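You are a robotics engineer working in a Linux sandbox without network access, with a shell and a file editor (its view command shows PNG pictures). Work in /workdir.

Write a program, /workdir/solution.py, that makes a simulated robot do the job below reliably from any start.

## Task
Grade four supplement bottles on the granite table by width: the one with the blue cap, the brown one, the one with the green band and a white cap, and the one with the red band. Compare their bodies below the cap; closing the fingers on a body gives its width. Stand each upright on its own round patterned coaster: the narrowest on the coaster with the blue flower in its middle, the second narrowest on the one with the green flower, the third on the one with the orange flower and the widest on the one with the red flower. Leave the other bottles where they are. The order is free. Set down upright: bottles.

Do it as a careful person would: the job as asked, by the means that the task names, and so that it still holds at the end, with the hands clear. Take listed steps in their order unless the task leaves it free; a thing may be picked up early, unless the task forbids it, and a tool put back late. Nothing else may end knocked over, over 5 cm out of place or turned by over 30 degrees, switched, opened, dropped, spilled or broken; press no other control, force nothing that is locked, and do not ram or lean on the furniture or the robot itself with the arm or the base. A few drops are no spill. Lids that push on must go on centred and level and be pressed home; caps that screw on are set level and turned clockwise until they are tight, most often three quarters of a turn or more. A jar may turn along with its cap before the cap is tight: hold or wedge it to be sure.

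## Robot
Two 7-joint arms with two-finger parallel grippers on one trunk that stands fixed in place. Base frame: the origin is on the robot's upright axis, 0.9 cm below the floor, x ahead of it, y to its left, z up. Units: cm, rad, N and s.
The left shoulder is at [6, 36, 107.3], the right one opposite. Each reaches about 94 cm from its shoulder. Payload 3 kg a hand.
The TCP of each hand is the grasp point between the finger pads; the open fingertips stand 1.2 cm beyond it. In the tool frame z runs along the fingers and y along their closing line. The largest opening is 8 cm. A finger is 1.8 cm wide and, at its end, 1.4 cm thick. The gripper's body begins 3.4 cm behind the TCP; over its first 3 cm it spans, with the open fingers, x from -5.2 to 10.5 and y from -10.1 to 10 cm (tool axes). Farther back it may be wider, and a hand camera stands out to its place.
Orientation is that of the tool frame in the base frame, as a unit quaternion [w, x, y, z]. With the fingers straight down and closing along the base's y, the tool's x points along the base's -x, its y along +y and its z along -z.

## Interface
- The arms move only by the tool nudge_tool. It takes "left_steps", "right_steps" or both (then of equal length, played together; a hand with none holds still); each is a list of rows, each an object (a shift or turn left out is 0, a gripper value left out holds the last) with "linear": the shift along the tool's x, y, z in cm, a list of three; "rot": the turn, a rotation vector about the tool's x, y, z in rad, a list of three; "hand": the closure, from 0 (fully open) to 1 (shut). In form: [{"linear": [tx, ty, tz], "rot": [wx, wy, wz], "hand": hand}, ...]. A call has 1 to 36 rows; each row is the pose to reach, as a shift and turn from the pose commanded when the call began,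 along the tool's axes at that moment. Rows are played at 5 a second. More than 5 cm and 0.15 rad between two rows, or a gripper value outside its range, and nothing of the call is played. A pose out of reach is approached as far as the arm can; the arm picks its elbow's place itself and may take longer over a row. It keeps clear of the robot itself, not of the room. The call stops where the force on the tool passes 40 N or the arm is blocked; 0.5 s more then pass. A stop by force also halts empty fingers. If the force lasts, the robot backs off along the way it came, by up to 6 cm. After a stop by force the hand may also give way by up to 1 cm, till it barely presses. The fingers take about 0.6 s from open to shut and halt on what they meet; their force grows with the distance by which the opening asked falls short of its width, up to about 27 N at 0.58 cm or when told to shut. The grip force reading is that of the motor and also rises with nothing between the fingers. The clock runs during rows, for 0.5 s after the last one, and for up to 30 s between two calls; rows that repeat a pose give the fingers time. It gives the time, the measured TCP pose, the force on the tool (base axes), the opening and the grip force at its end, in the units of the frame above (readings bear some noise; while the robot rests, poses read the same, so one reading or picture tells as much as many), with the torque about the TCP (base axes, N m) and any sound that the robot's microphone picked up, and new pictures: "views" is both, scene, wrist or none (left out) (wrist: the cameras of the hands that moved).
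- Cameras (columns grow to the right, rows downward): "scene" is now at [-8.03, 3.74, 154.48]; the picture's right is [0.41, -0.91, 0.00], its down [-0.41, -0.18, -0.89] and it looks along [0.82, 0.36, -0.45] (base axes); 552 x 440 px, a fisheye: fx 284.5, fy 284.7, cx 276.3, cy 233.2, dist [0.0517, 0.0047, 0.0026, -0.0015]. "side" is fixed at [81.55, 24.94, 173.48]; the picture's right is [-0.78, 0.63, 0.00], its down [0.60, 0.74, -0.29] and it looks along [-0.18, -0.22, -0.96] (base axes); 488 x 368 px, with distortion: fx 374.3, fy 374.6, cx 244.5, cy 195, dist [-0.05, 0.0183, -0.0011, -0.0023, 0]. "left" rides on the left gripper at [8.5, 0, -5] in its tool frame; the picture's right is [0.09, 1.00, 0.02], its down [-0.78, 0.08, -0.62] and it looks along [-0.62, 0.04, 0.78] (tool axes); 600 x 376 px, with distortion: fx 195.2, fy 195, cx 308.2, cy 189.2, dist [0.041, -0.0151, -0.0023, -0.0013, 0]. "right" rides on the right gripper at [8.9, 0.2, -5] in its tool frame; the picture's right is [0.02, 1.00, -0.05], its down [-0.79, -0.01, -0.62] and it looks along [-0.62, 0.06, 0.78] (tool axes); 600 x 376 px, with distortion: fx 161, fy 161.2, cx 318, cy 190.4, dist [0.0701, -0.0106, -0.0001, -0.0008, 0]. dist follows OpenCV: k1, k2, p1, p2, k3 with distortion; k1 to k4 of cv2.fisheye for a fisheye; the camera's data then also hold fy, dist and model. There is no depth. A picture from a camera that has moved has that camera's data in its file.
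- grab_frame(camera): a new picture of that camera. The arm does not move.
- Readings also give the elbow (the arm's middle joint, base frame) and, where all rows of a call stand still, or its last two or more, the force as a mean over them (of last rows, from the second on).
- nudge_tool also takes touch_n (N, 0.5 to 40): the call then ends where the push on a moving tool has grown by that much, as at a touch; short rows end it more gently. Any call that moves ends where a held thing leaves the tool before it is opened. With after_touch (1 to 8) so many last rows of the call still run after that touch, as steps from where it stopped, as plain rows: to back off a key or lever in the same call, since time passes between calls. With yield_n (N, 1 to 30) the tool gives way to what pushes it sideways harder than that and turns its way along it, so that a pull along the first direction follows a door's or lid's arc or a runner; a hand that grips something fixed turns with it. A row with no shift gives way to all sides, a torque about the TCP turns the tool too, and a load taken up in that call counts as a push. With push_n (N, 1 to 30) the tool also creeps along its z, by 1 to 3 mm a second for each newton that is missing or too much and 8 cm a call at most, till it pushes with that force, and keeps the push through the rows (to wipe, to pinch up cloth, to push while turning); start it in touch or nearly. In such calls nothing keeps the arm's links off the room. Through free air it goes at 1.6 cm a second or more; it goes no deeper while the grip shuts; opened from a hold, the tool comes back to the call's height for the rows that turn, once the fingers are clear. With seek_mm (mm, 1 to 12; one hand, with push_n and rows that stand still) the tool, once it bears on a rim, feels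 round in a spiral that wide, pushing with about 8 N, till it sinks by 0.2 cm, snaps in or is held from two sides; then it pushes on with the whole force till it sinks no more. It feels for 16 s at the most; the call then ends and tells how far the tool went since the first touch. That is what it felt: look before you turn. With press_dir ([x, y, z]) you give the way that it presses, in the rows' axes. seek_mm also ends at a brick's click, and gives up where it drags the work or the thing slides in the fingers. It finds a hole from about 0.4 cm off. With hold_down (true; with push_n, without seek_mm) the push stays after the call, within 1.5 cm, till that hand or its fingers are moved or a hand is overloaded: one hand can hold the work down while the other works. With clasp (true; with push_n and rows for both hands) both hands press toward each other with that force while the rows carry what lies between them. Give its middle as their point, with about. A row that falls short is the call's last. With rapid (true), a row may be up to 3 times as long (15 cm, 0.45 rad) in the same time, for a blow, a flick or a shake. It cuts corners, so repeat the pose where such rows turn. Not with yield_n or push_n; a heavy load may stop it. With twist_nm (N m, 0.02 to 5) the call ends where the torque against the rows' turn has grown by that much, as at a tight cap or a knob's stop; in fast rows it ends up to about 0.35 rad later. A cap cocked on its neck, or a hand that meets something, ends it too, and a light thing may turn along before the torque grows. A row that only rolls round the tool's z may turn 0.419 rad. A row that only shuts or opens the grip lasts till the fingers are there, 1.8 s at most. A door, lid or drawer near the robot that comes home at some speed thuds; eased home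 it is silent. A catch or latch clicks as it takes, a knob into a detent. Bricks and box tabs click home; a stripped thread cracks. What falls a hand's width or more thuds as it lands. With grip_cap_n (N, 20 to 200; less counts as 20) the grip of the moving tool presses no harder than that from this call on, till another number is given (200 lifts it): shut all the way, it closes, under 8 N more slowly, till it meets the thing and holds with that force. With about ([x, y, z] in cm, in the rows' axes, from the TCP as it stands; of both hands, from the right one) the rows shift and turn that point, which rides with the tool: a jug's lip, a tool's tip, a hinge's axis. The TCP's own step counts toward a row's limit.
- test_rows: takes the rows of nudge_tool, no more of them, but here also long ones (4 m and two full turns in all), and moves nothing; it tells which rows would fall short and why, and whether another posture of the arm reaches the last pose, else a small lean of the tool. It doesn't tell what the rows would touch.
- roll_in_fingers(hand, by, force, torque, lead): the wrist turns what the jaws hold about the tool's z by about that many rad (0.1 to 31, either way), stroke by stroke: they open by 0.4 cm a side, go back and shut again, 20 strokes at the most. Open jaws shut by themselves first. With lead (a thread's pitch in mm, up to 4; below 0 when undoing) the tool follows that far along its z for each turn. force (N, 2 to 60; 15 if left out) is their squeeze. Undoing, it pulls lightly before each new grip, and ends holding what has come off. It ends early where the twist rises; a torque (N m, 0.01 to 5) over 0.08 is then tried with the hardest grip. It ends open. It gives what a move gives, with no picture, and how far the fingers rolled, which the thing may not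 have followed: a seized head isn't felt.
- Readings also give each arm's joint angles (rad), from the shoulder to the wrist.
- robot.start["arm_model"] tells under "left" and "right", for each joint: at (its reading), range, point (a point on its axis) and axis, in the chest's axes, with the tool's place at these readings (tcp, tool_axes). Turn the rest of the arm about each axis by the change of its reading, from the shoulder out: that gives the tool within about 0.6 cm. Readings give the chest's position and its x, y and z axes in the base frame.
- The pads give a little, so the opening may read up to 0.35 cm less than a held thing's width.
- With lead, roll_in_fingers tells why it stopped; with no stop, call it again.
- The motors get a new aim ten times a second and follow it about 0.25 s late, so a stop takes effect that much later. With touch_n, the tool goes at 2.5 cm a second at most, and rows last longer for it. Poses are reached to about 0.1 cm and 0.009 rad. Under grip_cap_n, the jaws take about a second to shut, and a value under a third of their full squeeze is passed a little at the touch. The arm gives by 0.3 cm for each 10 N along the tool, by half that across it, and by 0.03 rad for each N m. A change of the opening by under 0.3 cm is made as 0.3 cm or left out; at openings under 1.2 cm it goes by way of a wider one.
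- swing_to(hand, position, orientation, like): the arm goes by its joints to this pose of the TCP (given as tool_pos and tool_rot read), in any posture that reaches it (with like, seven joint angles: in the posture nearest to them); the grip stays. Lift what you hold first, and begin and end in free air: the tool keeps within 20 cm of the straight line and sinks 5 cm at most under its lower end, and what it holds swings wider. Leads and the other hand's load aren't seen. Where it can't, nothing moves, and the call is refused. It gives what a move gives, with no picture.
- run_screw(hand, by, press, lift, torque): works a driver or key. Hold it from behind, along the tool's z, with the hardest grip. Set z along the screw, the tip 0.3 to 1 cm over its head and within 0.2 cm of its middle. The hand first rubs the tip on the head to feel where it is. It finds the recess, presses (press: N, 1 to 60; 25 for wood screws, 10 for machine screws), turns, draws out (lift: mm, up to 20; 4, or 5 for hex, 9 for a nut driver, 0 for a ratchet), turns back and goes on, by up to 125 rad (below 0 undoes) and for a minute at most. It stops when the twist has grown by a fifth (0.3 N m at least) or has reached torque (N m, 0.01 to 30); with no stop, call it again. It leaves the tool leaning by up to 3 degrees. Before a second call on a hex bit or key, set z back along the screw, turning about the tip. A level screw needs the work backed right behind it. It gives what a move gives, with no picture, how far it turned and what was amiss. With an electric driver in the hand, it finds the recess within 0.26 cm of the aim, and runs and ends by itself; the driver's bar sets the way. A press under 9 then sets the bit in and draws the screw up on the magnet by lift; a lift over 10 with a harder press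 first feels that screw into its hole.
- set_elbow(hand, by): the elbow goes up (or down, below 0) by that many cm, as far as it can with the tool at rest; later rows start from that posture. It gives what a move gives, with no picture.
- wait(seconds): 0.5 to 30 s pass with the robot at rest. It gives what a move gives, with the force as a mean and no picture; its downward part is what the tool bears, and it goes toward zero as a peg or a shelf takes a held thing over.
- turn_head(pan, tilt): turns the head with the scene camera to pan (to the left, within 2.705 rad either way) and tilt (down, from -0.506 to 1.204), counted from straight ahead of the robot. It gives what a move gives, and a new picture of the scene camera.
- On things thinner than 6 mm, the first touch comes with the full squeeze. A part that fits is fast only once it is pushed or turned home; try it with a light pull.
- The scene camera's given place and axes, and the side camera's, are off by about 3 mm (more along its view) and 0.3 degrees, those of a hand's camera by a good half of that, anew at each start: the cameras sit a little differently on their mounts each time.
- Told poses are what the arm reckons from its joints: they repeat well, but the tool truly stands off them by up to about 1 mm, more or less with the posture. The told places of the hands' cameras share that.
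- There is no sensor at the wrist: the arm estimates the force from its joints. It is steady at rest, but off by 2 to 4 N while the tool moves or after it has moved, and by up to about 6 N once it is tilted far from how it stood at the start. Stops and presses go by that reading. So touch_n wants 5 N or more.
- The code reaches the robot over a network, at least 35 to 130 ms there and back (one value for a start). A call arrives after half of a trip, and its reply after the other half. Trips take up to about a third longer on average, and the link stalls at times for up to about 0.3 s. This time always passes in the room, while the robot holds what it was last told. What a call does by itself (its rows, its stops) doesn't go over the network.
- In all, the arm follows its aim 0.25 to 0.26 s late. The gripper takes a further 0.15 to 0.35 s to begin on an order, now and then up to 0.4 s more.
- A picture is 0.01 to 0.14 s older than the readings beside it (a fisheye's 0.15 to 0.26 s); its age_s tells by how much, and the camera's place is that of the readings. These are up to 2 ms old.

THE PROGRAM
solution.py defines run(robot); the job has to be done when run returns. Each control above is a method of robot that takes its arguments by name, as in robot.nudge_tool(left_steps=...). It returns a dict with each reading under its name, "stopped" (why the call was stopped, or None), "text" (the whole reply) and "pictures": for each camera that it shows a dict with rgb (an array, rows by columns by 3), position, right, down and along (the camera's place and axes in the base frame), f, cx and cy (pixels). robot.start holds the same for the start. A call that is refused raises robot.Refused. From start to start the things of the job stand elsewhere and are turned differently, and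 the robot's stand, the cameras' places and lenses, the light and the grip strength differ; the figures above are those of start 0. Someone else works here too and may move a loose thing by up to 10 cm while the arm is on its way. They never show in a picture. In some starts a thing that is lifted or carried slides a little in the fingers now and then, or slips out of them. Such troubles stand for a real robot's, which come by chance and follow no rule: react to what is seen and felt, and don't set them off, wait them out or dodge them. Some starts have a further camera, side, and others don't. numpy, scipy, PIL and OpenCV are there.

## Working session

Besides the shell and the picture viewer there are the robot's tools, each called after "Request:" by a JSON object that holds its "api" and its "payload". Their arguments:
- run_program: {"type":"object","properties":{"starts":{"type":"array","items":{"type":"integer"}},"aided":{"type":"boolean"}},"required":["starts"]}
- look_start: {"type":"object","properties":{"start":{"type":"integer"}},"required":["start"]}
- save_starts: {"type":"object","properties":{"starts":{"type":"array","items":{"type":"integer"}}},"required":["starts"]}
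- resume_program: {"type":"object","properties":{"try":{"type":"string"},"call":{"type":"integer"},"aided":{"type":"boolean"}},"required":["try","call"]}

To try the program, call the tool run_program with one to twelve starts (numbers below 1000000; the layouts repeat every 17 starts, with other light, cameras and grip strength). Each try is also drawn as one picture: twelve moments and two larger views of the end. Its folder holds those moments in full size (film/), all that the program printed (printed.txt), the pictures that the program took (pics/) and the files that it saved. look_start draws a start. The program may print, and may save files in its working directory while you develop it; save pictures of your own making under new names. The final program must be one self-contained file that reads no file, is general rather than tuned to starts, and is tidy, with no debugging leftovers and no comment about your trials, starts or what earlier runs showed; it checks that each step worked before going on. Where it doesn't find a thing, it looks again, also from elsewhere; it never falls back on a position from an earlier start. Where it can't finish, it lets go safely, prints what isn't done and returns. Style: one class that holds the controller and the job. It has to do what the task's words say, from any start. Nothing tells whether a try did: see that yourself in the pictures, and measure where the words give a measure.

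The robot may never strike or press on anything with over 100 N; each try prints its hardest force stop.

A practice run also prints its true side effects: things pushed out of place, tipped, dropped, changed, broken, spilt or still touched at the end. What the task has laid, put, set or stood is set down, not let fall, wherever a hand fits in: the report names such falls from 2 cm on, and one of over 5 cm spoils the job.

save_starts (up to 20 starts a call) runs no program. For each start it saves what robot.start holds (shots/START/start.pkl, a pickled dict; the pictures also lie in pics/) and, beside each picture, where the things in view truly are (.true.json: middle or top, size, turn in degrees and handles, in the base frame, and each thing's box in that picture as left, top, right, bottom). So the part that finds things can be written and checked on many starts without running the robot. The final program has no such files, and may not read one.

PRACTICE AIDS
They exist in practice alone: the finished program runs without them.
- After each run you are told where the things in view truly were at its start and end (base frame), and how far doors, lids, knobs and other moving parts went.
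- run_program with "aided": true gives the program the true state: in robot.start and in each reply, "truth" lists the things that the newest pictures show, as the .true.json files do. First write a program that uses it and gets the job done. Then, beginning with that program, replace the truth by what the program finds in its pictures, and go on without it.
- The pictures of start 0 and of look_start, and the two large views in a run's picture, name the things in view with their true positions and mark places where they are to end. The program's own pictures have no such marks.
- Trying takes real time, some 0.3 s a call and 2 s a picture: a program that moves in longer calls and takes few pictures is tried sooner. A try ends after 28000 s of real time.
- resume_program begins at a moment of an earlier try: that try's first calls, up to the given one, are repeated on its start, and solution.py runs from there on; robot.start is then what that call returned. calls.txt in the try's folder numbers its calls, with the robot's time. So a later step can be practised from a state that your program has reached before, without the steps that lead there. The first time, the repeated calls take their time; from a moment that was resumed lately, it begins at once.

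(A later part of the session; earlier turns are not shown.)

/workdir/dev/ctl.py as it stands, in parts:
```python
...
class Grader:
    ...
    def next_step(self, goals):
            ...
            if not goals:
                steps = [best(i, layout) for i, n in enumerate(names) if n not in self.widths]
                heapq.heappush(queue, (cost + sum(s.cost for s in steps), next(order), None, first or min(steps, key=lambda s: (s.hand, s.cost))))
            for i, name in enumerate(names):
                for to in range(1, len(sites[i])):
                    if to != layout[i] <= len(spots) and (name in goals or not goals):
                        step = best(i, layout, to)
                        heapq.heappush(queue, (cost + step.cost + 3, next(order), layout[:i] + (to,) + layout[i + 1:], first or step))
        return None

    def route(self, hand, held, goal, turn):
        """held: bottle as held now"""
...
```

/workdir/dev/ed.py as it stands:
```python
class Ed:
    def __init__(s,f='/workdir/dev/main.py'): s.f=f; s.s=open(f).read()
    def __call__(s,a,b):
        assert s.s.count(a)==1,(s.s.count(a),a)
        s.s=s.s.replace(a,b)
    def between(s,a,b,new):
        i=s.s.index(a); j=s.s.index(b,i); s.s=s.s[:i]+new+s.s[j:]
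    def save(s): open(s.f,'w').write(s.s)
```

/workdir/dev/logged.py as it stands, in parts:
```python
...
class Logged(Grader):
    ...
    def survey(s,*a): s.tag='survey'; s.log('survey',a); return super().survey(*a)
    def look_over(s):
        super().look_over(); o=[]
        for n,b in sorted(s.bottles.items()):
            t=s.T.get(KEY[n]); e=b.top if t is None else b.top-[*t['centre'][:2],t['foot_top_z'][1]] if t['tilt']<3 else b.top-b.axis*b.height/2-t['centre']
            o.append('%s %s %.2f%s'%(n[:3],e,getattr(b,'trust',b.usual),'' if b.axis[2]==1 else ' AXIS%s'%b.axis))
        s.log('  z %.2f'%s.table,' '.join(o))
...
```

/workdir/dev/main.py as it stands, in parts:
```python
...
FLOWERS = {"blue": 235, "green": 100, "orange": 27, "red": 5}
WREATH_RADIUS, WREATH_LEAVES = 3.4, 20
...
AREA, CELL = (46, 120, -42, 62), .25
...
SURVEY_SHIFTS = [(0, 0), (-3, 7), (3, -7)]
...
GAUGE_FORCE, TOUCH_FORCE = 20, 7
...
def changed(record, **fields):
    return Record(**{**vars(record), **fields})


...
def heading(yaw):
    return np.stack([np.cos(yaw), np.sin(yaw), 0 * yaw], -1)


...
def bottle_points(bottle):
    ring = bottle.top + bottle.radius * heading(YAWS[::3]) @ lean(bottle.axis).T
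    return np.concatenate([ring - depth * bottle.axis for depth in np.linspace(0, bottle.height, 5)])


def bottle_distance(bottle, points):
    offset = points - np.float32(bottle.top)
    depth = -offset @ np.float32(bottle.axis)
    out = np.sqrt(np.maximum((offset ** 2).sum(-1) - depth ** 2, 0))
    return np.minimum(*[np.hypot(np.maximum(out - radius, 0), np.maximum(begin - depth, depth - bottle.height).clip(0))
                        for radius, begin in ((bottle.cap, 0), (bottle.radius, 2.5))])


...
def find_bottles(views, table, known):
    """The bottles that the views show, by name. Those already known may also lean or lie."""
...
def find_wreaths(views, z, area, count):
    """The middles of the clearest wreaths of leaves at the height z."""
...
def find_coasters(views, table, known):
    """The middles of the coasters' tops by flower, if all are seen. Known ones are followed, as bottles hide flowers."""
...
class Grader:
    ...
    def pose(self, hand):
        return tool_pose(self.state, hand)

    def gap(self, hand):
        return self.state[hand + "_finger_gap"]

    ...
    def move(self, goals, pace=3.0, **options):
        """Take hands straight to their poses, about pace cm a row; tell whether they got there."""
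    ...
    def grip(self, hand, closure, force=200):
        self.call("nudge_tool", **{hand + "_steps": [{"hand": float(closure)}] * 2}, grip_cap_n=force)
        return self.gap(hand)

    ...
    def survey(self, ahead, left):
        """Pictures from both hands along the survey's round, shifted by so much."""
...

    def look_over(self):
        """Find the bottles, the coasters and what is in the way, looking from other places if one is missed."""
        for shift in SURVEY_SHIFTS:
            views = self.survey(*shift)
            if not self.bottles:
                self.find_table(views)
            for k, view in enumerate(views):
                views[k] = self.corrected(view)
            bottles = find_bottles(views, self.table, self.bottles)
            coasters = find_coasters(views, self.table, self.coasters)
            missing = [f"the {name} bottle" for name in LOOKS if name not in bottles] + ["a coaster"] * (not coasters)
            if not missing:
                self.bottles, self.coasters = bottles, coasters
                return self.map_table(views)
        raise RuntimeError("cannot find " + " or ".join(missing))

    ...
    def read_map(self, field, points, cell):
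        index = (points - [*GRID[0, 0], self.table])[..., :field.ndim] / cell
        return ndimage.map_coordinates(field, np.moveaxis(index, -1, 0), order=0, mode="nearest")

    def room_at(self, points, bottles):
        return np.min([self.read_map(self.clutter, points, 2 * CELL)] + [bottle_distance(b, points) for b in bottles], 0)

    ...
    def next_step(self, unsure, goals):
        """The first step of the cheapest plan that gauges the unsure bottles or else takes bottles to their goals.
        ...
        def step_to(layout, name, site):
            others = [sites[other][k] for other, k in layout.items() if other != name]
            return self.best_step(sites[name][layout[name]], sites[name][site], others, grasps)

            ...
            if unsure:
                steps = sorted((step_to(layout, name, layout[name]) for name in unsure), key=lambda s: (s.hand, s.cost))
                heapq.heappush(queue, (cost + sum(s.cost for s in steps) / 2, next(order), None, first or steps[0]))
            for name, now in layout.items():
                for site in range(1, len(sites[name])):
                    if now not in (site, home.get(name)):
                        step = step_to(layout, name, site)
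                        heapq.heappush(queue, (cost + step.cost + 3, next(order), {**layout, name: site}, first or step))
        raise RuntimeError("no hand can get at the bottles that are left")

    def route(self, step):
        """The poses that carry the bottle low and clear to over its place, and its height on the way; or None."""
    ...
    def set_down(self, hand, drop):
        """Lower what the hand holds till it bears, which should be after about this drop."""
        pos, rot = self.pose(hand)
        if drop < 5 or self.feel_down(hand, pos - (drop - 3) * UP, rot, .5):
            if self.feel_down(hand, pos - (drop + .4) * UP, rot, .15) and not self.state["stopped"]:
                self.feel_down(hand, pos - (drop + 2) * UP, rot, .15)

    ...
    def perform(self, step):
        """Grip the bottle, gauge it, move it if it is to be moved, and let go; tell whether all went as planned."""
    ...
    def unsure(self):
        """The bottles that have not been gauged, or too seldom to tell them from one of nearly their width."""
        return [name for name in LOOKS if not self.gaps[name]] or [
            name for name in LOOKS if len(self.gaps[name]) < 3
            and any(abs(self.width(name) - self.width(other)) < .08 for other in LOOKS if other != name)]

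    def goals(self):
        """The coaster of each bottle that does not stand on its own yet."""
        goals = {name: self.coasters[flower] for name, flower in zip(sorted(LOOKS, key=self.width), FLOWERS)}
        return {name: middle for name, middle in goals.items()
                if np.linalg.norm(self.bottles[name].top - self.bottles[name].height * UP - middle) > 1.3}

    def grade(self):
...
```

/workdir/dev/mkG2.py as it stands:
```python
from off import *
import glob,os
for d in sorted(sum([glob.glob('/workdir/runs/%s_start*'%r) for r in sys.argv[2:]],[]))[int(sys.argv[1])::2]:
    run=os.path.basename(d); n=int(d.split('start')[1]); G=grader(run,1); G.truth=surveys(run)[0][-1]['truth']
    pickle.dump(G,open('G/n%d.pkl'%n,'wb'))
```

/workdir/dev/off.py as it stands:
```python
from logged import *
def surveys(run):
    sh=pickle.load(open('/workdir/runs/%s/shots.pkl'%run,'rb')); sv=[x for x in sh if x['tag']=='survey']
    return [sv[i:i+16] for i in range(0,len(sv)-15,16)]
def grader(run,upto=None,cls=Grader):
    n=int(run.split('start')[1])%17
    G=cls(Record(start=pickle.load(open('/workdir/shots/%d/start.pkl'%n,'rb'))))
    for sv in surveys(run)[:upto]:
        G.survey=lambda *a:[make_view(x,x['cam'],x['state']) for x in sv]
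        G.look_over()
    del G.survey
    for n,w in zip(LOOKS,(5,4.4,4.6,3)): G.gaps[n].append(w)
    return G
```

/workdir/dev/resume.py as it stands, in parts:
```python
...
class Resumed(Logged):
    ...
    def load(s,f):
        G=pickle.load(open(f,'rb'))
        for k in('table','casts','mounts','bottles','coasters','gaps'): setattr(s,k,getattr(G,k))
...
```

Request:
{"api": "run_program", "payload": {"starts": [118,119,122,125,128,132], "aided": true}}

```text
start 118: the program ran to its end; ended at 403 s after 229 calls; force stops 0; side effects: none; picture: runs/012_start118/film.png
truly, at the start (base frame, cm): biotin bottle middle [64.3, 7.5, 79.7], turned 38.0 degrees; tile coaster middle [67.2, 29.3, 76.4], turned 165.0 degrees; fish oil bottle middle [60.4, 2.0, 80.5], turned 40.0 degrees; tile coaster middle [82.5, 28.2, 76.4], turned -175.0 degrees; magnesium bottle middle [82.2, 9.2, 80.4], turned -179.0 degrees; tile coaster middle [71.9, -15.5, 76.4], turned -24.0 degrees; zinc bottle middle [70.8, -6.9, 81.7], turned 126.0 degrees; tile coaster middle [85.8, -14.2, 76.4], turned 33.0 degrees; laminated placemat middle [88.4, -14.4, 75.9], turned -2.0 degrees; laminated placemat middle [77.0, 45.8, 75.9], turned -92.0 degrees
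truly, at the end (base frame, cm): biotin bottle middle [67.2, 29.2, 80.8], turned 38.0 degrees; tile coaster middle [67.2, 29.3, 76.4], turned 165.0 degrees; fish oil bottle middle [82.7, 27.9, 81.6], turned 62.0 degrees; tile coaster middle [82.5, 28.2, 76.4], turned -175.0 degrees; magnesium bottle middle [71.8, -15.7, 81.5], turned 172.0 degrees; tile coaster middle [71.9, -15.5, 76.4], turned -24.0 degrees; zinc bottle middle [85.7, -14.2, 82.4], turned 115.0 degrees; tile coaster middle [85.8, -14.2, 76.4], turned 33.0 degrees; laminated placemat middle [77.0, 45.8, 75.9], turned -92.0 degrees; paper napkin middle [79.4, 45.2, 76.1], its own corners [[85.2, 55.7, 76.1], [68.9, 50.9, 76.1], [73.7, 34.6, 76.1], [90.0, 39.4, 76.1]], 100% lying open; lozenge box middle [90.0, 22.1, 78.0], turned 146.0 degrees; laminated placemat middle [88.4, -14.4, 75.9], turned -2.0 degrees; calcium bottle middle [100.0, 27.5, 82.0], turned 169.0 degrees
The red-band bottle, 3.01 cm in the fingers, stands on the blue flower.
The brown bottle, 4.39 cm in the fingers, stands on the green flower.
The green-band bottle, 4.58 cm in the fingers, stands on the orange flower.
The blue-cap bottle, 4.95 cm in the fingers, stands on the red flower.

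start 119: the program ran to its end; ended at 728 s after 389 calls; force stops 0; side effects: none; picture: runs/012_start119/film.png
truly, at the start (base frame, cm): biotin bottle middle [64.2, 1.1, 80.9], turned 158.0 degrees; tile coaster middle [69.0, 27.3, 77.6], turned 112.0 degrees; fish oil bottle middle [62.4, 10.7, 81.6], turned 179.0 degrees; tile coaster middle [80.7, 25.7, 77.6], turned -36.0 degrees; magnesium bottle middle [78.6, 10.2, 81.6], turned -165.0 degrees; tile coaster middle [72.8, -17.4, 77.6], turned -90.0 degrees; zinc bottle middle [79.1, -3.2, 82.9], turned 128.0 degrees; tile coaster middle [83.1, -16.3, 77.6], turned 128.0 degrees; laminated placemat middle [75.4, 43.6, 77.1], turned -91.0 degrees; paper napkin middle [77.8, 42.9, 77.3], its own corners [[83.5, 53.5, 77.3], [67.2, 48.6, 77.3], [72.2, 32.3, 77.3], [88.5, 37.3, 77.3]], 100% lying open; laminated placemat middle [88.4, -17.5, 77.1], turned -7.0 degrees
truly, at the end (base frame, cm): biotin bottle middle [69.1, 27.3, 82.0], turned 179.0 degrees; tile coaster middle [69.0, 27.3, 77.6], turned 112.0 degrees; fish oil bottle middle [80.9, 25.5, 82.7], turned -139.0 degrees; tile coaster middle [80.7, 25.7, 77.6], turned -36.0 degrees; magnesium bottle middle [72.9, -17.5, 82.7], turned -152.0 degrees; tile coaster middle [72.8, -17.4, 77.6], turned -90.0 degrees; zinc bottle middle [83.0, -16.5, 83.6], turned 118.0 degrees; tile coaster middle [83.1, -16.3, 77.6], turned 128.0 degrees; laminated placemat middle [75.4, 43.6, 77.1], turned -91.0 degrees; paper napkin middle [77.9, 42.9, 77.3], its own corners [[83.5, 53.5, 77.3], [67.2, 48.6, 77.3], [72.2, 32.3, 77.3], [88.5, 37.3, 77.3]], 100% lying open; lozenge box middle [90.6, 19.5, 79.2], turned 159.0 degrees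; laminated placemat middle [88.4, -17.5, 77.1], turned -7.0 degrees; toy duck middle [94.2, 37.8, 80.0], turned -179.0 degrees; calcium bottle middle [98.7, 28.1, 83.1], turned -176.0 degrees; vitamin c bottle middle [98.4, 17.2, 83.1], turned -178.0 degrees
The red-band bottle, 2.98 cm in the fingers, stands on the blue flower.
The brown bottle, 4.38 cm in the fingers, stands on the green flower.
The green-band bottle, 4.55 cm in the fingers, stands on the orange flower.
The blue-cap bottle, 4.92 cm in the fingers, stands on the red flower.

start 122: the program ran to its end; ended at 628 s after 336 calls; force stops 0; side effects: none; picture: runs/012_start122/film.png
truly, at the start (base frame, cm): biotin bottle middle [87.2, 6.7, 79.3], turned -52.0 degrees; tile coaster middle [69.1, 33.8, 76.1], turned 177.0 degrees; fish oil bottle middle [62.1, 8.6, 80.1], turned -115.0 degrees; tile coaster middle [81.4, 31.9, 76.1], turned -80.0 degrees; magnesium bottle middle [70.6, 19.1, 80.0], turned 170.0 degrees; tile coaster middle [74.3, -15.5, 76.1], turned 55.0 degrees; zinc bottle middle [75.2, -2.0, 81.3], turned 127.0 degrees; tile coaster middle [86.7, -11.4, 76.1], turned -102.0 degrees; laminated placemat middle [90.0, -13.1, 75.5], turned -1.0 degrees; laminated placemat middle [78.3, 49.4, 75.5], turned -94.0 degrees; paper napkin middle [80.8, 48.6, 75.8], its own corners [[87.0, 58.9, 75.8], [70.5, 54.9, 75.8], [74.5, 38.3, 75.8], [91.0, 42.3, 75.8]], 100% lying open
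truly, at the end (base frame, cm): biotin bottle middle [69.1, 33.8, 80.4], turned 80.0 degrees; tile coaster middle [69.1, 33.8, 76.1], turned 177.0 degrees; fish oil bottle middle [81.4, 31.4, 81.2], turned -65.0 degrees; tile coaster middle [81.4, 31.9, 76.1], turned -80.0 degrees; magnesium bottle middle [74.4, -15.0, 81.1], turned 63.0 degrees; tile coaster middle [74.3, -15.5, 76.1], turned 55.0 degrees; zinc bottle middle [86.6, -11.4, 82.0], turned 118.0 degrees; tile coaster middle [86.7, -11.4, 76.1], turned -102.0 degrees; laminated placemat middle [78.3, 49.4, 75.5], turned -94.0 degrees; paper napkin middle [80.8, 48.6, 75.8], its own corners [[87.0, 58.9, 75.8], [70.5, 54.9, 75.8], [74.5, 38.3, 75.8], [91.0, 42.3, 75.8]], 100% lying open; laminated placemat middle [90.1, -13.1, 75.5], turned -1.0 degrees; lozenge box middle [91.7, 20.6, 77.6], turned 176.0 degrees; calcium bottle middle [97.8, 32.6, 81.6], turned -174.0 degrees; vitamin c bottle middle [99.1, 19.4, 81.6], turned -174.0 degrees
The red-band bottle, 3.01 cm in the fingers, stands on the blue flower.
The brown bottle, 4.40 cm in the fingers, stands on the green flower.
The green-band bottle, 4.61 cm in the fingers, stands on the orange flower.
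The blue-cap bottle, 5.00 cm in the fingers, stands on the red flower.

start 125: the program ran to its end; ended at 434 s after 241 calls; force stops 0; side effects: none; picture: runs/012_start125/film.png
truly, at the start (base frame, cm): biotin bottle middle [70.1, 1.3, 80.3], turned -111.0 degrees; tile coaster middle [73.6, 25.4, 77.0], turned -52.0 degrees; fish oil bottle middle [84.2, 6.6, 81.1], turned -5.0 degrees; tile coaster middle [85.8, 23.3, 77.0], turned 3.0 degrees; magnesium bottle middle [69.5, 9.0, 81.0], turned -142.0 degrees; tile coaster middle [78.5, -22.6, 77.0], turned 132.0 degrees; zinc bottle middle [88.0, -9.1, 82.3], turned 110.0 degrees; tile coaster middle [92.8, -20.6, 77.0], turned -45.0 degrees; laminated placemat middle [95.5, -20.9, 76.5], turned 2.0 degrees
truly, at the end (base frame, cm): biotin bottle middle [73.6, 25.4, 81.4], turned -91.0 degrees; tile coaster middle [73.6, 25.3, 77.0], turned -52.0 degrees; fish oil bottle middle [85.9, 23.4, 82.1], turned 15.0 degrees; tile coaster middle [85.8, 23.3, 77.0], turned 3.0 degrees; magnesium bottle middle [78.4, -22.5, 82.1], turned 70.0 degrees; tile coaster middle [78.5, -22.6, 77.0], turned 132.0 degrees; zinc bottle middle [92.7, -20.9, 83.0], turned 84.0 degrees; tile coaster middle [92.8, -20.6, 77.0], turned -45.0 degrees; laminated placemat middle [83.0, 42.0, 76.5], turned -93.0 degrees; paper napkin middle [85.5, 41.3, 76.7], its own corners [[91.5, 51.7, 76.7], [75.1, 47.2, 76.7], [79.5, 30.8, 76.7], [95.9, 35.3, 76.7]], 100% lying open; lozenge box middle [94.9, 10.5, 81.1], turned 158.0 degrees; calcium bottle middle [100.8, 24.2, 82.5], turned -139.0 degrees
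The red-band bottle, 3.03 cm in the fingers, stands on the blue flower.
The brown bottle, 4.38 cm in the fingers, stands on the green flower.
The green-band bottle, 4.57 cm in the fingers, stands on the orange flower.
The blue-cap bottle, 5.02 cm in the fingers, stands on the red flower.

start 128: the program ran to its end; ended at 672 s after 367 calls; force stops 0; side effects: none; picture: runs/012_start128/film.png
truly, at the start (base frame, cm): biotin bottle middle [77.6, 5.6, 79.8], turned 176.0 degrees; tile coaster middle [67.2, 23.1, 76.5], turned 32.0 degrees; fish oil bottle middle [65.8, 9.8, 80.5], turned 175.0 degrees; tile coaster middle [81.7, 22.1, 76.5], turned 162.0 degrees; magnesium bottle middle [62.4, -7.4, 80.5], turned -172.0 degrees; tile coaster middle [74.9, -26.2, 76.5], turned -132.0 degrees; zinc bottle middle [75.6, -11.7, 81.7], turned -6.0 degrees; tile coaster middle [85.3, -20.4, 76.5], turned 56.0 degrees; laminated placemat middle [77.8, 39.6, 76.0], turned -94.0 degrees; paper napkin middle [80.2, 38.8, 76.2], its own corners [[86.5, 49.1, 76.2], [70.0, 45.1, 76.2], [74.0, 28.5, 76.2], [90.5, 32.6, 76.2]], 100% lying open
truly, at the end (base frame, cm): biotin bottle middle [67.4, 23.1, 80.9], turned -139.0 degrees; tile coaster middle [67.3, 23.0, 76.5], turned 32.0 degrees; fish oil bottle middle [81.7, 22.1, 81.6], turned 174.0 degrees; tile coaster middle [81.7, 22.1, 76.5], turned 162.0 degrees; magnesium bottle middle [74.8, -26.3, 81.5], turned 125.0 degrees; tile coaster middle [74.9, -26.2, 76.5], turned -132.0 degrees; zinc bottle middle [85.2, -20.5, 82.4], turned 178.0 degrees; tile coaster middle [85.3, -20.4, 76.5], turned 56.0 degrees; laminated placemat middle [77.8, 39.6, 76.0], turned -94.0 degrees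; paper napkin middle [80.2, 38.8, 76.2], its own corners [[86.5, 49.1, 76.2], [70.0, 45.0, 76.2], [74.0, 28.5, 76.2], [90.5, 32.6, 76.2]], 100% lying open; laminated placemat middle [89.7, -21.4, 76.0], turned 8.0 degrees; lozenge box middle [91.7, 13.4, 77.9], turned 174.0 degrees; calcium bottle middle [98.3, 25.9, 82.0], turned -148.0 degrees
The red-band bottle, 3.00 cm in the fingers, stands on the blue flower.
The brown bottle, 4.41 cm in the fingers, stands on the green flower.
The green-band bottle, 4.58 cm in the fingers, stands on the orange flower.
The blue-cap bottle, 5.02 cm in the fingers, stands on the red flower.

start 132: the program ran to its end; ended at 508 s after 271 calls; force stops 0; side effects: none; picture: runs/012_start132/film.png
truly, at the start (base frame, cm): biotin bottle middle [62.8, 15.2, 80.9], turned 178.0 degrees; tile coaster middle [65.4, 28.7, 77.7], turned -84.0 degrees; fish oil bottle middle [75.3, 15.6, 81.7], turned 177.0 degrees; tile coaster middle [79.1, 29.7, 77.7], turned 152.0 degrees; magnesium bottle middle [63.6, 3.1, 81.6], turned 166.0 degrees; tile coaster middle [76.1, -11.5, 77.7], turned -161.0 degrees; zinc bottle middle [81.7, 3.5, 82.9], turned 118.0 degrees; tile coaster middle [89.2, -10.5, 77.7], turned 70.0 degrees; laminated placemat middle [92.2, -11.5, 77.1], turned -10.0 degrees; laminated placemat middle [72.4, 47.7, 77.1], turned -87.0 degrees; paper napkin middle [74.9, 47.2, 77.3], its own corners [[79.8, 58.2, 77.3], [63.9, 52.1, 77.3], [70.0, 36.2, 77.3], [85.9, 42.4, 77.3]], 100% lying open
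truly, at the end (base frame, cm): biotin bottle middle [65.4, 28.3, 82.0], turned 171.0 degrees; tile coaster middle [65.4, 28.7, 77.7], turned -84.0 degrees; fish oil bottle middle [79.3, 29.7, 82.8], turned -173.0 degrees; tile coaster middle [79.1, 29.7, 77.7], turned 152.0 degrees; magnesium bottle middle [75.9, -11.7, 82.7], turned 127.0 degrees; tile coaster middle [76.1, -11.5, 77.7], turned -161.0 degrees; zinc bottle middle [89.3, -10.6, 83.6], turned 104.0 degrees; tile coaster middle [89.2, -10.4, 77.7], turned 70.0 degrees; laminated placemat middle [72.4, 47.7, 77.1], turned -87.0 degrees; paper napkin middle [74.9, 47.2, 77.3], its own corners [[79.8, 58.2, 77.3], [63.9, 52.1, 77.3], [70.0, 36.2, 77.3], [85.9, 42.4, 77.3]], 100% lying open; calcium bottle middle [92.9, 31.6, 83.2], turned -172.0 degrees; lozenge box middle [89.5, 19.1, 79.2], turned -157.0 degrees; laminated placemat middle [92.2, -11.5, 77.1], turned -10.0 degrees; toy duck middle [92.8, 43.2, 80.1], turned -161.0 degrees; vitamin c bottle middle [98.9, 22.5, 83.2], turned -153.0 degrees
The red-band bottle, 2.99 cm in the fingers, stands on the blue flower.
The brown bottle, 4.38 cm in the fingers, stands on the green flower.
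The green-band bottle, 4.57 cm in the fingers, stands on the orange flower.
The blue-cap bottle, 4.93 cm in the fingers, stands on the red flower.
```

```bash
cd /workdir; for d in runs/012_*; do echo == $d; grep -E "FAIL|SHORT|STOP|REFUSED|AXIS|LAY|tilt1|tilt0.[67]|survey \([-3]" $d/log.txt | sed 's/down\[[^]]*\]//; s/ \[ *-\?0\.[0-9 ]* *-\?0\.[0-9 ]* *-\?0\.[0-9 ]*\]//g; s/  */ /g' | cut -c1-150; done
```

```text
== runs/012_start118
25 t23 LAY green-band [80.73 0.98 78.14]
44 t78 FAIL gre l tilt0.60 c2.4 to[80. 6.] h3.7 1.26/0.3 0.89/0.5 g4.55 g4.51 g4.51 1.35/0.7
44 t78 LAY red-band [63.39 8.97 77.32]
50 t91 FAIL red l tilt0.60 c3.3 to[67. 11.] h8 1.08/0.4 2.03/0.8
76 t123 z 75.70 blu 0.98 bro 1.04 gre 1.01 AXIS[-0.16 0.97 -0.16] red 0.99
109 t196 ok gre l tilt1.25 c2.8 gauge 1.47/0.3 1.25/0.2 g4.58 1.48/0.0
203 t372 ok gre l tilt0.75 c2.7 to[ 72. -16.] h3.7 1.33/0.1 1.14/0.2 g4.58 g4.51 coaster g4.51 0.79/0.2
== runs/012_start119
25 t20 LAY green-band [79.95 14.28 79.34]
45 t75 ok gre l tilt0.75 c3.4 to[77. 18.] h5.5 0.64/0.4 0.74/0.3 g4.52 g4.44 g4.44 0.88/0.2
45 t75 LAY brown [63.06 11.65 79.2 ]
63 t109 ok bro l tilt1.25 c3.0 to[61. 16.] h3.7 0.72/0.1 0.70/0.1 g4.40 g4.30 g4.30 1.20/0.1
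89 t138 z 76.95 blu 1.03 bro 0.68 AXIS[-0.46 0.89 0.01] gre 0.92 AXIS[-0.65 0.76 0.01] red 1.11
100 t181 FAIL bro l tilt1.57 c2.6 gauge 1.27/0.1 1.23/0.1 g4.39 1.27/0.9
126 t211 z 76.95 blu 1.02 bro 0.66 AXIS[-0.46 0.89 0. ] gre 0.91 AXIS[-0.65 0.76 0.01] red 1.08
137 t253 ok bro l tilt1.25 c3.1 gauge 1.36/0.1 1.29/0.0 g4.37 1.14/0.4
148 t275 FAIL gre l tilt0.75 c3.5 gauge 0.94/0.1 0.70/0.1 g4.54 0.73/0.9
174 t304 z 76.95 blu 1.03 bro 0.68 AXIS[-0.44 0.9 0.01] gre 0.89 AXIS[-0.67 0.75 0.01] red 1.11
185 t349 FAIL gre l tilt0.75 c4.9 gauge 0.94/0.1 0.64/0.1 g4.54 0.22/0.7
211 t380 z 76.95 blu 1.02 bro 0.65 AXIS[-0.45 0.89 0.02] gre 0.93 AXIS[-0.67 0.74 0.01] red 1.09
222 t425 FAIL gre l tilt0.75 c6.0 gauge 0.96/0.1 0.73/0.1 g4.54 0.25/0.8
248 t454 z 76.95 blu 1.03 bro 0.66 AXIS[-0.45 0.89 0. ] gre 0.90 AXIS[-0.67 0.74 0.01] red 1.11
259 t498 ok gre l tilt0.75 c6.7 gauge 0.96/0.1 0.69/0.1 g4.56 0.18/0.7
323 t625 ok gre l tilt0.60 c4.3 to[ 73. -17.] h3.7 0.28/0.5 0.33/0.8 g4.54 g4.44 coaster g4.45 0.61/0.1
343 t661 ok bro l tilt1.25 c3.4 to[81. 26.] h3.7 1.33/0.1 1.21/0.0 g4.40 g4.30 coaster g4.30 0.74/0.2
== runs/012_start122
25 t25 LAY green-band [71.38 19.25 77.66]
43 t79 FAIL gre l tilt1.25 c2.7 to[67. 18.] h3.7 0.94/0.1 0.82/0.1 g4.62 g4.58 g4.58 1.20/0.8
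43 t79 LAY brown [64.91 9.69 77.53]
63 t123 FAIL bro l tilt0.60 c2.9 to[61. 7.] h8 0.83/0.1 0.96/0.3 g4.42 g4.35 g4.35 0.09/0.3
89 t155 z 75.29 blu 0.99 bro 0.64 AXIS[-0.89 -0.46 0.03] gre 1.06 AXIS[-0.98 -0.22 -0. ] red 1.08
111 t215 ok red l tilt0.60 c1.3 gauge 0.89/0.2 0.78/0.1 g3.02 0.97/0.1
122 t237 FAIL gre l tilt1.57 c3.4 gauge 1.43/0.1 1.27/0.1 g4.61 1.42/1.0
148 t268 z 75.29 blu 1.00 bro 0.64 AXIS[-0.88 -0.47 0.03] gre 1.02 AXIS[-0.97 -0.23 -0.01] red 1.08
159 t308 ok gre l tilt1.57 c3.2 gauge 0.57/0.1 0.45/0.1 g4.61 0.49/0.2
166 t322 FAIL bro r tilt1.57 c2.8 gauge 0.55/0.1 0.19/0.3
192 t354 z 75.29 blu 0.99 bro 0.62 AXIS[-0.89 -0.45 0.01] gre 1.04 AXIS[-0.97 -0.23 -0.02] red 1.05
203 t395 ok bro l tilt1.57 c2.9 gauge 0.51/0.0 0.31/0.3 g4.42 0.40/0.1
224 t441 ok bro l tilt0.60 c3.8 to[81. 32.] h8 0.79/0.0 0.67/0.0 g4.38 g4.34 coaster g4.32 1.04/0.5
264 t515 FAIL gre r tilt0.75 c2.6 to[ 74. -16.] h3.7 1.27/0.1 0.91/0.1 g4.58 g4.53 coaster g4.51 0.77/0.7
== runs/012_start125
25 t23 LAY green-band [74.01 12.82 78.69]
44 t80 ok gre l tilt1.25 c3.0 to[70. 15.] h3.7 0.81/0.1 0.75/0.1 g4.62 g4.55 g4.55 1.33/0.2
44 t80 LAY blue-cap [ 87.19 -10.23 78.84]
64 t119 ok blu r tilt0.75 c2.5 to[82. -9.] h3.7 0.90/0.3 0.88/0.2 g4.96 g4.92 g4.88 0.80/0.1
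90 t148 z 76.31 blu 0.83 AXIS[-0.96 0.28 0.02] bro 1.05 gre 0.99 AXIS[-0.84 0.55 0.03] red 1.34
123 t227 ok gre l tilt1.25 c2.7 gauge 1.34/0.2 1.15/0.2 g4.59 1.35/0.5
135 t255 ok blu r tilt1.10 c1.9 gauge 1.08/0.1 1.04/0.0 g5.03 1.03/0.1
155 t295 ok blu r tilt0.75 c2.1 to[ 93. -21.] h3.7 0.86/0.2 0.61/0.1 g5.00 g4.92 coaster g4.92 0.99/0.5
175 t334 ok gre r tilt0.75 c3.3 to[ 78. -22.] h8 1.19/0.3 0.99/0.3 g4.55 g4.48 coaster g4.48 0.79/0.5
== runs/012_start128
25 t24 LAY green-band [61.99 -7.28 78.21]
44 t79 ok gre l tilt1.10 c2.5 to[61. -3.] h5.5 0.75/0.1 0.40/0.2 g4.64 g4.56 g4.56 1.12/0.3
44 t79 LAY blue-cap [ 76.56 -11.74 78.39]
64 t123 ok blu r tilt1.10 c2.9 to[ 81. -16.] h3.7 1.45/0.1 1.40/0.1 g5.02 g4.94 g4.94 0.86/0.5
90 t155 z 75.83 blu 0.58 AXIS[ 0.71 -0.71 0.02] bro 1.02 gre 0.90 AXIS[-0.16 0.99 0.03] red 1.02
112 t217 FAIL gre l tilt1.25 c2.4 gauge 1.32/0.1 0.90/0.1 g4.60 1.08/1.0
138 t250 z 75.83 blu 0.57 AXIS[ 0.71 -0.71 0.02] bro 1.00 gre 0.98 AXIS[-0.17 0.99 0.02] red 1.05
149 t292 ok gre l tilt1.10 c2.7 gauge 1.21/0.1 1.07/0.1 g4.60 1.06/0.2
172 t333 ok blu r tilt1.25 c2.0 gauge 1.04/0.1 1.21/0.1 g5.02 0.99/0.1
215 t409 FAIL red l tilt0.00 c0.3 to[67. 23.] h3.7 1.11/0.2 0.76/0.1 g3.00 g2.96 coaster g2.39 0.45/1.1
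241 t439 z 75.83 blu 0.55 AXIS[ 0.7 -0.71 0.02] bro 0.90 gre 1.00 AXIS[-0.17 0.99 0.03] red 0.86
260 t494 ok blu r tilt1.10 c2.3 to[ 85. -20.] h3.7 1.01/0.1 1.13/0.1 g5.02 g4.94 coaster g4.94 1.54/0.1
292 t556 STOP carry:green-band stopped in row 3 (right hand): the held thing left the tool; the commanded pose is now the measured one
294 t560 FAIL gre r tilt0.60 c1.9 to[ 75. -26.] h3.7 1.36/0.0 1.19/0.0 g4.56 g4.48 g1.67
320 t587 z 75.83 blu 0.79 bro 0.94 gre 1.10 AXIS[-0.08 1. 0.02] red 0.89
341 t642 ok gre r tilt0.60 c2.6 to[ 75. -26.] h3.7 1.55/0.1 1.30/0.1 g4.56 g4.48 coaster g4.48 1.09/0.2
== runs/012_start132
25 t22 LAY green-band [66.75 -5.98 79.35]
44 t76 ok gre l tilt1.25 c4.9 to[71. -4.] h5.5 1.53/0.1 0.98/0.1 g4.58 g4.52 g4.52 1.09/0.2
44 t76 LAY red-band [61.86 15.58 78.55]
63 t118 ok red r tilt0.60 c4.9 to[59. 19.] h3.7 1.08/0.2 0.83/0.2 g3.00 g2.96 g2.92 1.49/0.1
89 t148 z 76.95 blu 1.00 bro 0.96 gre 1.03 AXIS[0.89 0.46 0.03] red 0.52 AXIS[-0.66 0.74 0.08]
122 t231 ok red l tilt1.57 c5.5 gauge 1.51/0.1 1.47/0.1 g2.98 1.42/0.2
134 t256 ok gre r tilt1.57 c2.5 gauge 1.48/0.1 1.27/0.1 g4.56 0.52/0.2
179 t343 FAIL gre r tilt1.10 c2.5 to[ 76. -12.] h3.7 1.29/0.8
205 t376 z 76.95 blu 0.89 bro 0.76 gre 1.04 AXIS[0.9 0.44 0.03] red 0.54 AXIS[-0.67 0.74 0.07]
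225 t436 ok gre l tilt1.10 c3.1 to[ 76. -12.] h3.7 1.24/0.1 0.90/0.1 g4.58 g4.52 coaster g4.52 0.45/0.3
245 t478 ok red r tilt0.60 c5.0 to[66. 29.] h3.7 1.23/0.2 1.33/0.2 g3.00 g2.92 coaster g2.92 0.80/0.1
```

```bash
cd /workdir/dev; grep -h "touch" ../runs/0{09,11,12}_*/log.txt | grep -v carry | head; python - <<'E'
from ed import Ed
r=Ed()
r('''# Where the hands stand to look: x, left y, right y, tilt and roll; and the shifts of further looks.
''','''# Where the hands stand to look: x, left y, right y, tilt and roll.
''')
r('''SURVEY_SHIFTS = [(0, 0), (-3, 7), (3, -7)]
''','''# While something is missed, the round is repeated: shifted ahead and to the left by so much, and judged less strictly.
ROUNDS = [(0, 0, 1), (-3, 7, .85), (3, -7, .7)]
''')
r('''def find_bottles(views, table, known):''','''def find_bottles(views, table, known, strictness):''')
r("if bottle.usual > .07:","if bottle.usual > .07 * strictness:")
r("if bottle.trust > .45:","if bottle.trust > .45 * strictness:")
r("def find_wreaths(views, z, area, count):","def find_wreaths(views, z, area, count, strictness=1):")
r("if score[i, j] > .12]","if score[i, j] > .12 * strictness]")
r('''def find_coasters(views, table, known):
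    """The middles of the coasters' tops by flower, if all are seen. Known ones are followed, as bottles hide flowers."""
    middles = find_wreaths(views, table + 1.1, AREA, len(FLOWERS))
''','''def find_coasters(views, table, known, strictness):
    """The middles of the coasters' tops by flower, if all are seen. Known ones go by place, as bottles hide flowers."""
    middles = find_wreaths(views, table + COASTER_TOP, AREA, len(FLOWERS), strictness)
''')
r("WREATH_RADIUS, WREATH_LEAVES = 3.4, 20\n","WREATH_RADIUS, WREATH_LEAVES = 3.4, 20\nCOASTER_TOP = 1.1  # over the table, with the mat under it\n")
r('''        for shift in SURVEY_SHIFTS:
            views = self.survey(*shift)
''','''        for ahead, left, strictness in ROUNDS:
            views = self.survey(ahead, left)
''')
r("find_bottles(views, self.table, self.bottles)","find_bottles(views, self.table, self.bottles, strictness)")
r("find_coasters(views, self.table, self.coasters)","find_coasters(views, self.table, self.coasters, strictness)")
r('''        return np.min([self.read_map(self.clutter, points, 2 * CELL)] + [bottle_distance(b, points) for b in bottles], 0)
''','''        room = self.read_map(self.clutter, points, 2 * CELL)
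        return np.min([room] + [bottle_distance(bottle, points) for bottle in bottles], 0)
''')
r('''                        step = step_to(layout, name, site)
                        heapq.heappush(queue, (cost + step.cost + 3, next(order), {**layout, name: site}, first or step))
''','''                        step, after = step_to(layout, name, site), {**layout, name: site}
                        heapq.heappush(queue, (cost + step.cost + 3, next(order), after, first or step))
''')
r.between('''        while True:
            before = self.pose(hand)[0][2]''','''    def set_down''','''        touched = np.inf
        while not self.move({hand: (pos, rot)}, pace, touch_n=TOUCH_FORCE):
            level = self.pose(hand)[0][2]
            if touched - level < .3:
                return False
            touched = level
        return True

''')
r('''        if self.gap(hand) > step.bottle.cap:
            self.set_down(''','''        if self.grip(hand, 1) > step.bottle.cap:
            self.set_down(''')
r.between('''    def grade(self):''','''    def let_go''','''    def grade(self):
        """Work step by step. The job counts as done only when a fresh look finds nothing left to do."""
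        for _ in range(20):
            self.look_over()
            if not self.unsure() and not self.goals():
                return
            while self.unsure() or self.goals():
                step = self.next_step(self.unsure(), {} if self.unsure() else self.goals())
                if not self.perform(step):
                    self.failed += step.joints
                    break
        raise RuntimeError("too many steps went wrong")

''')
r("except (RuntimeError, self.robot.Refused) as trouble:","except (RuntimeError, ValueError, cv2.error, self.robot.Refused) as trouble:")
r.save()
E
awk 'length>120{print FILENAME": "FNR}' main.py
```

```text
(no output)
```

```bash
cd /workdir/dev; python - <<'E'
from ed import Ed
r=Ed()
r('''        raise RuntimeError("no hand can get at the bottles that are left")

    def route''','''        return None

    def route''')
r.between('''    def grade(self):''','''    def let_go''','''    def finished(self):
        return not (self.unsure() or self.goals())

    def plan(self):
        """The next step. If there seems to be none, see from elsewhere whether the way is really barred."""
        unsure = self.unsure()
        for k in range(len(ROUNDS)):
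            if k:
                self.look_over(ROUNDS[k:])
            step = self.next_step(unsure, {} if unsure else self.goals())
            if step:
                return step
        raise RuntimeError("no hand can get at the bottles that are left")

    def grade(self):
        """Work step by step. The job counts as done only when a fresh look finds nothing left to do."""
        self.look_over(ROUNDS)
        for _ in range(40):
            step = self.plan()
            worked = self.perform(step)
            if not worked:
                self.failed += step.joints
            if not worked or self.finished():
                self.look_over(ROUNDS)
            if self.finished():
                return
        raise RuntimeError("too many steps went wrong")

''')
r("def look_over(self):","def look_over(self, rounds=ROUNDS):")
r.s=r.s.replace("self.look_over(ROUNDS)","self.look_over()")
r("for ahead, left, strictness in ROUNDS:","for ahead, left, strictness in rounds:")
r.save()
r=Ed('logged.py')
r('''    def look_over(s):
        super().look_over();''','''    def look_over(s,*a):
        super().look_over(*a);''')
r.save()
E
export OMP_NUM_THREADS=1 OPENBLAS_NUM_THREADS=1; rm G/n*.pkl; python mkG2.py 0 007 009 011 012 & python mkG2.py 1 007 009 011 012; wait; ls G | tr '\n' ' '
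```

```text
0.pkl 1.pkl 10.pkl 11.pkl 12.pkl 13.pkl 14.pkl 15.pkl 16.pkl 19.pkl 2.pkl 21.pkl 3.pkl 4.pkl 5.pkl 6.pkl 7.pkl 8.pkl 9.pkl n102.pkl n103.pkl n104.pkl n105.pkl n106.pkl n107.pkl n108.pkl n109.pkl n11.pkl n110.pkl n111.pkl n112.pkl n114.pkl n115.pkl n116.pkl n118.pkl n119.pkl n122.pkl n125.pkl n128.pkl n132.pkl n15.pkl 
```

```bash
cd /workdir/dev; cat > t16.py <<'E'
from off import *
rng=np.random.default_rng(int(sys.argv[1])); N=int(sys.argv[2])
for n in [102,103,104,105,106,107,108,109,110,111,112,11,114,115,116,15,118][int(sys.argv[1])%2::2]:
  for k in range(N):
    G=pickle.load(open('G/n%d.pkl'%n,'rb')); name='green-band'; b=G.bottles[name]
    oth=[x for m,x in G.bottles.items() if m!=name]
    while k:
        L=changed(b,top=b.top+heading(np.array(rng.uniform(0,6.28)))*rng.uniform(5,11))
        if G.room_at(bottle_points(L),oth).min()>.3 and G.read_map(G.top_depth,L.top[None],CELL)[0]>3 and min(np.linalg.norm(L.top[:2]-c[:2]) for c in G.coasters.values())>7: G.bottles[name]=L; break
    tr=[]; p=G.bottles[name].top[:2].round()
    for _ in range(9):
        if not G.goals(): break
        st=G.next_step([],G.goals())
        if not st: tr.append('NOPLAN'); break
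        r=G.route(st); G.bottles[st.bottle.name]=st.to
        tr.append(st.bottle.name[:2]+st.hand[0].upper()+('c%.1f'%st.cost if st.cost>2 else '')+('NOROUTE' if not r else 'h%g'%r.height if r.height>4 else ''))
    print(n,k,p,*tr,flush=True)
E
export OMP_NUM_THREADS=1 OPENBLAS_NUM_THREADS=1; timeout 570 python t16.py 0 4 > /tmp/l0 & timeout 570 python t16.py 1 4 > /tmp/l1; wait; cat /tmp/l0 /tmp/l1 | wc -l;  cat /tmp/l0 /tmp/l1 | grep -E "[LR]c|h[0-9]|NO|( [a-z]+[LR]){5}"
```

```text
68
102 3 [83.  1.] brL reL blRh11 grL
104 0 [64. 25.] blL grLh11 reL brL
104 3 [70. 26.] blL grLh5.5 reL brL
106 2 [68. 30.] grLh11 reL brL blL
106 3 [68. 20.] grLh11 reL brL blL
108 0 [69.  9.] blR grRh11 reL brL
112 1 [62. 13.] blR grRh5.5 reL brL
114 3 [62. 20.] blR grRh5.5 reL brL
109 3 [72.  7.] brL blR grRh11 reL
11 3 [79.  2.] blRh11 reL grR brL
115 1 [65. 12.] brL grRh11 reL blR
```

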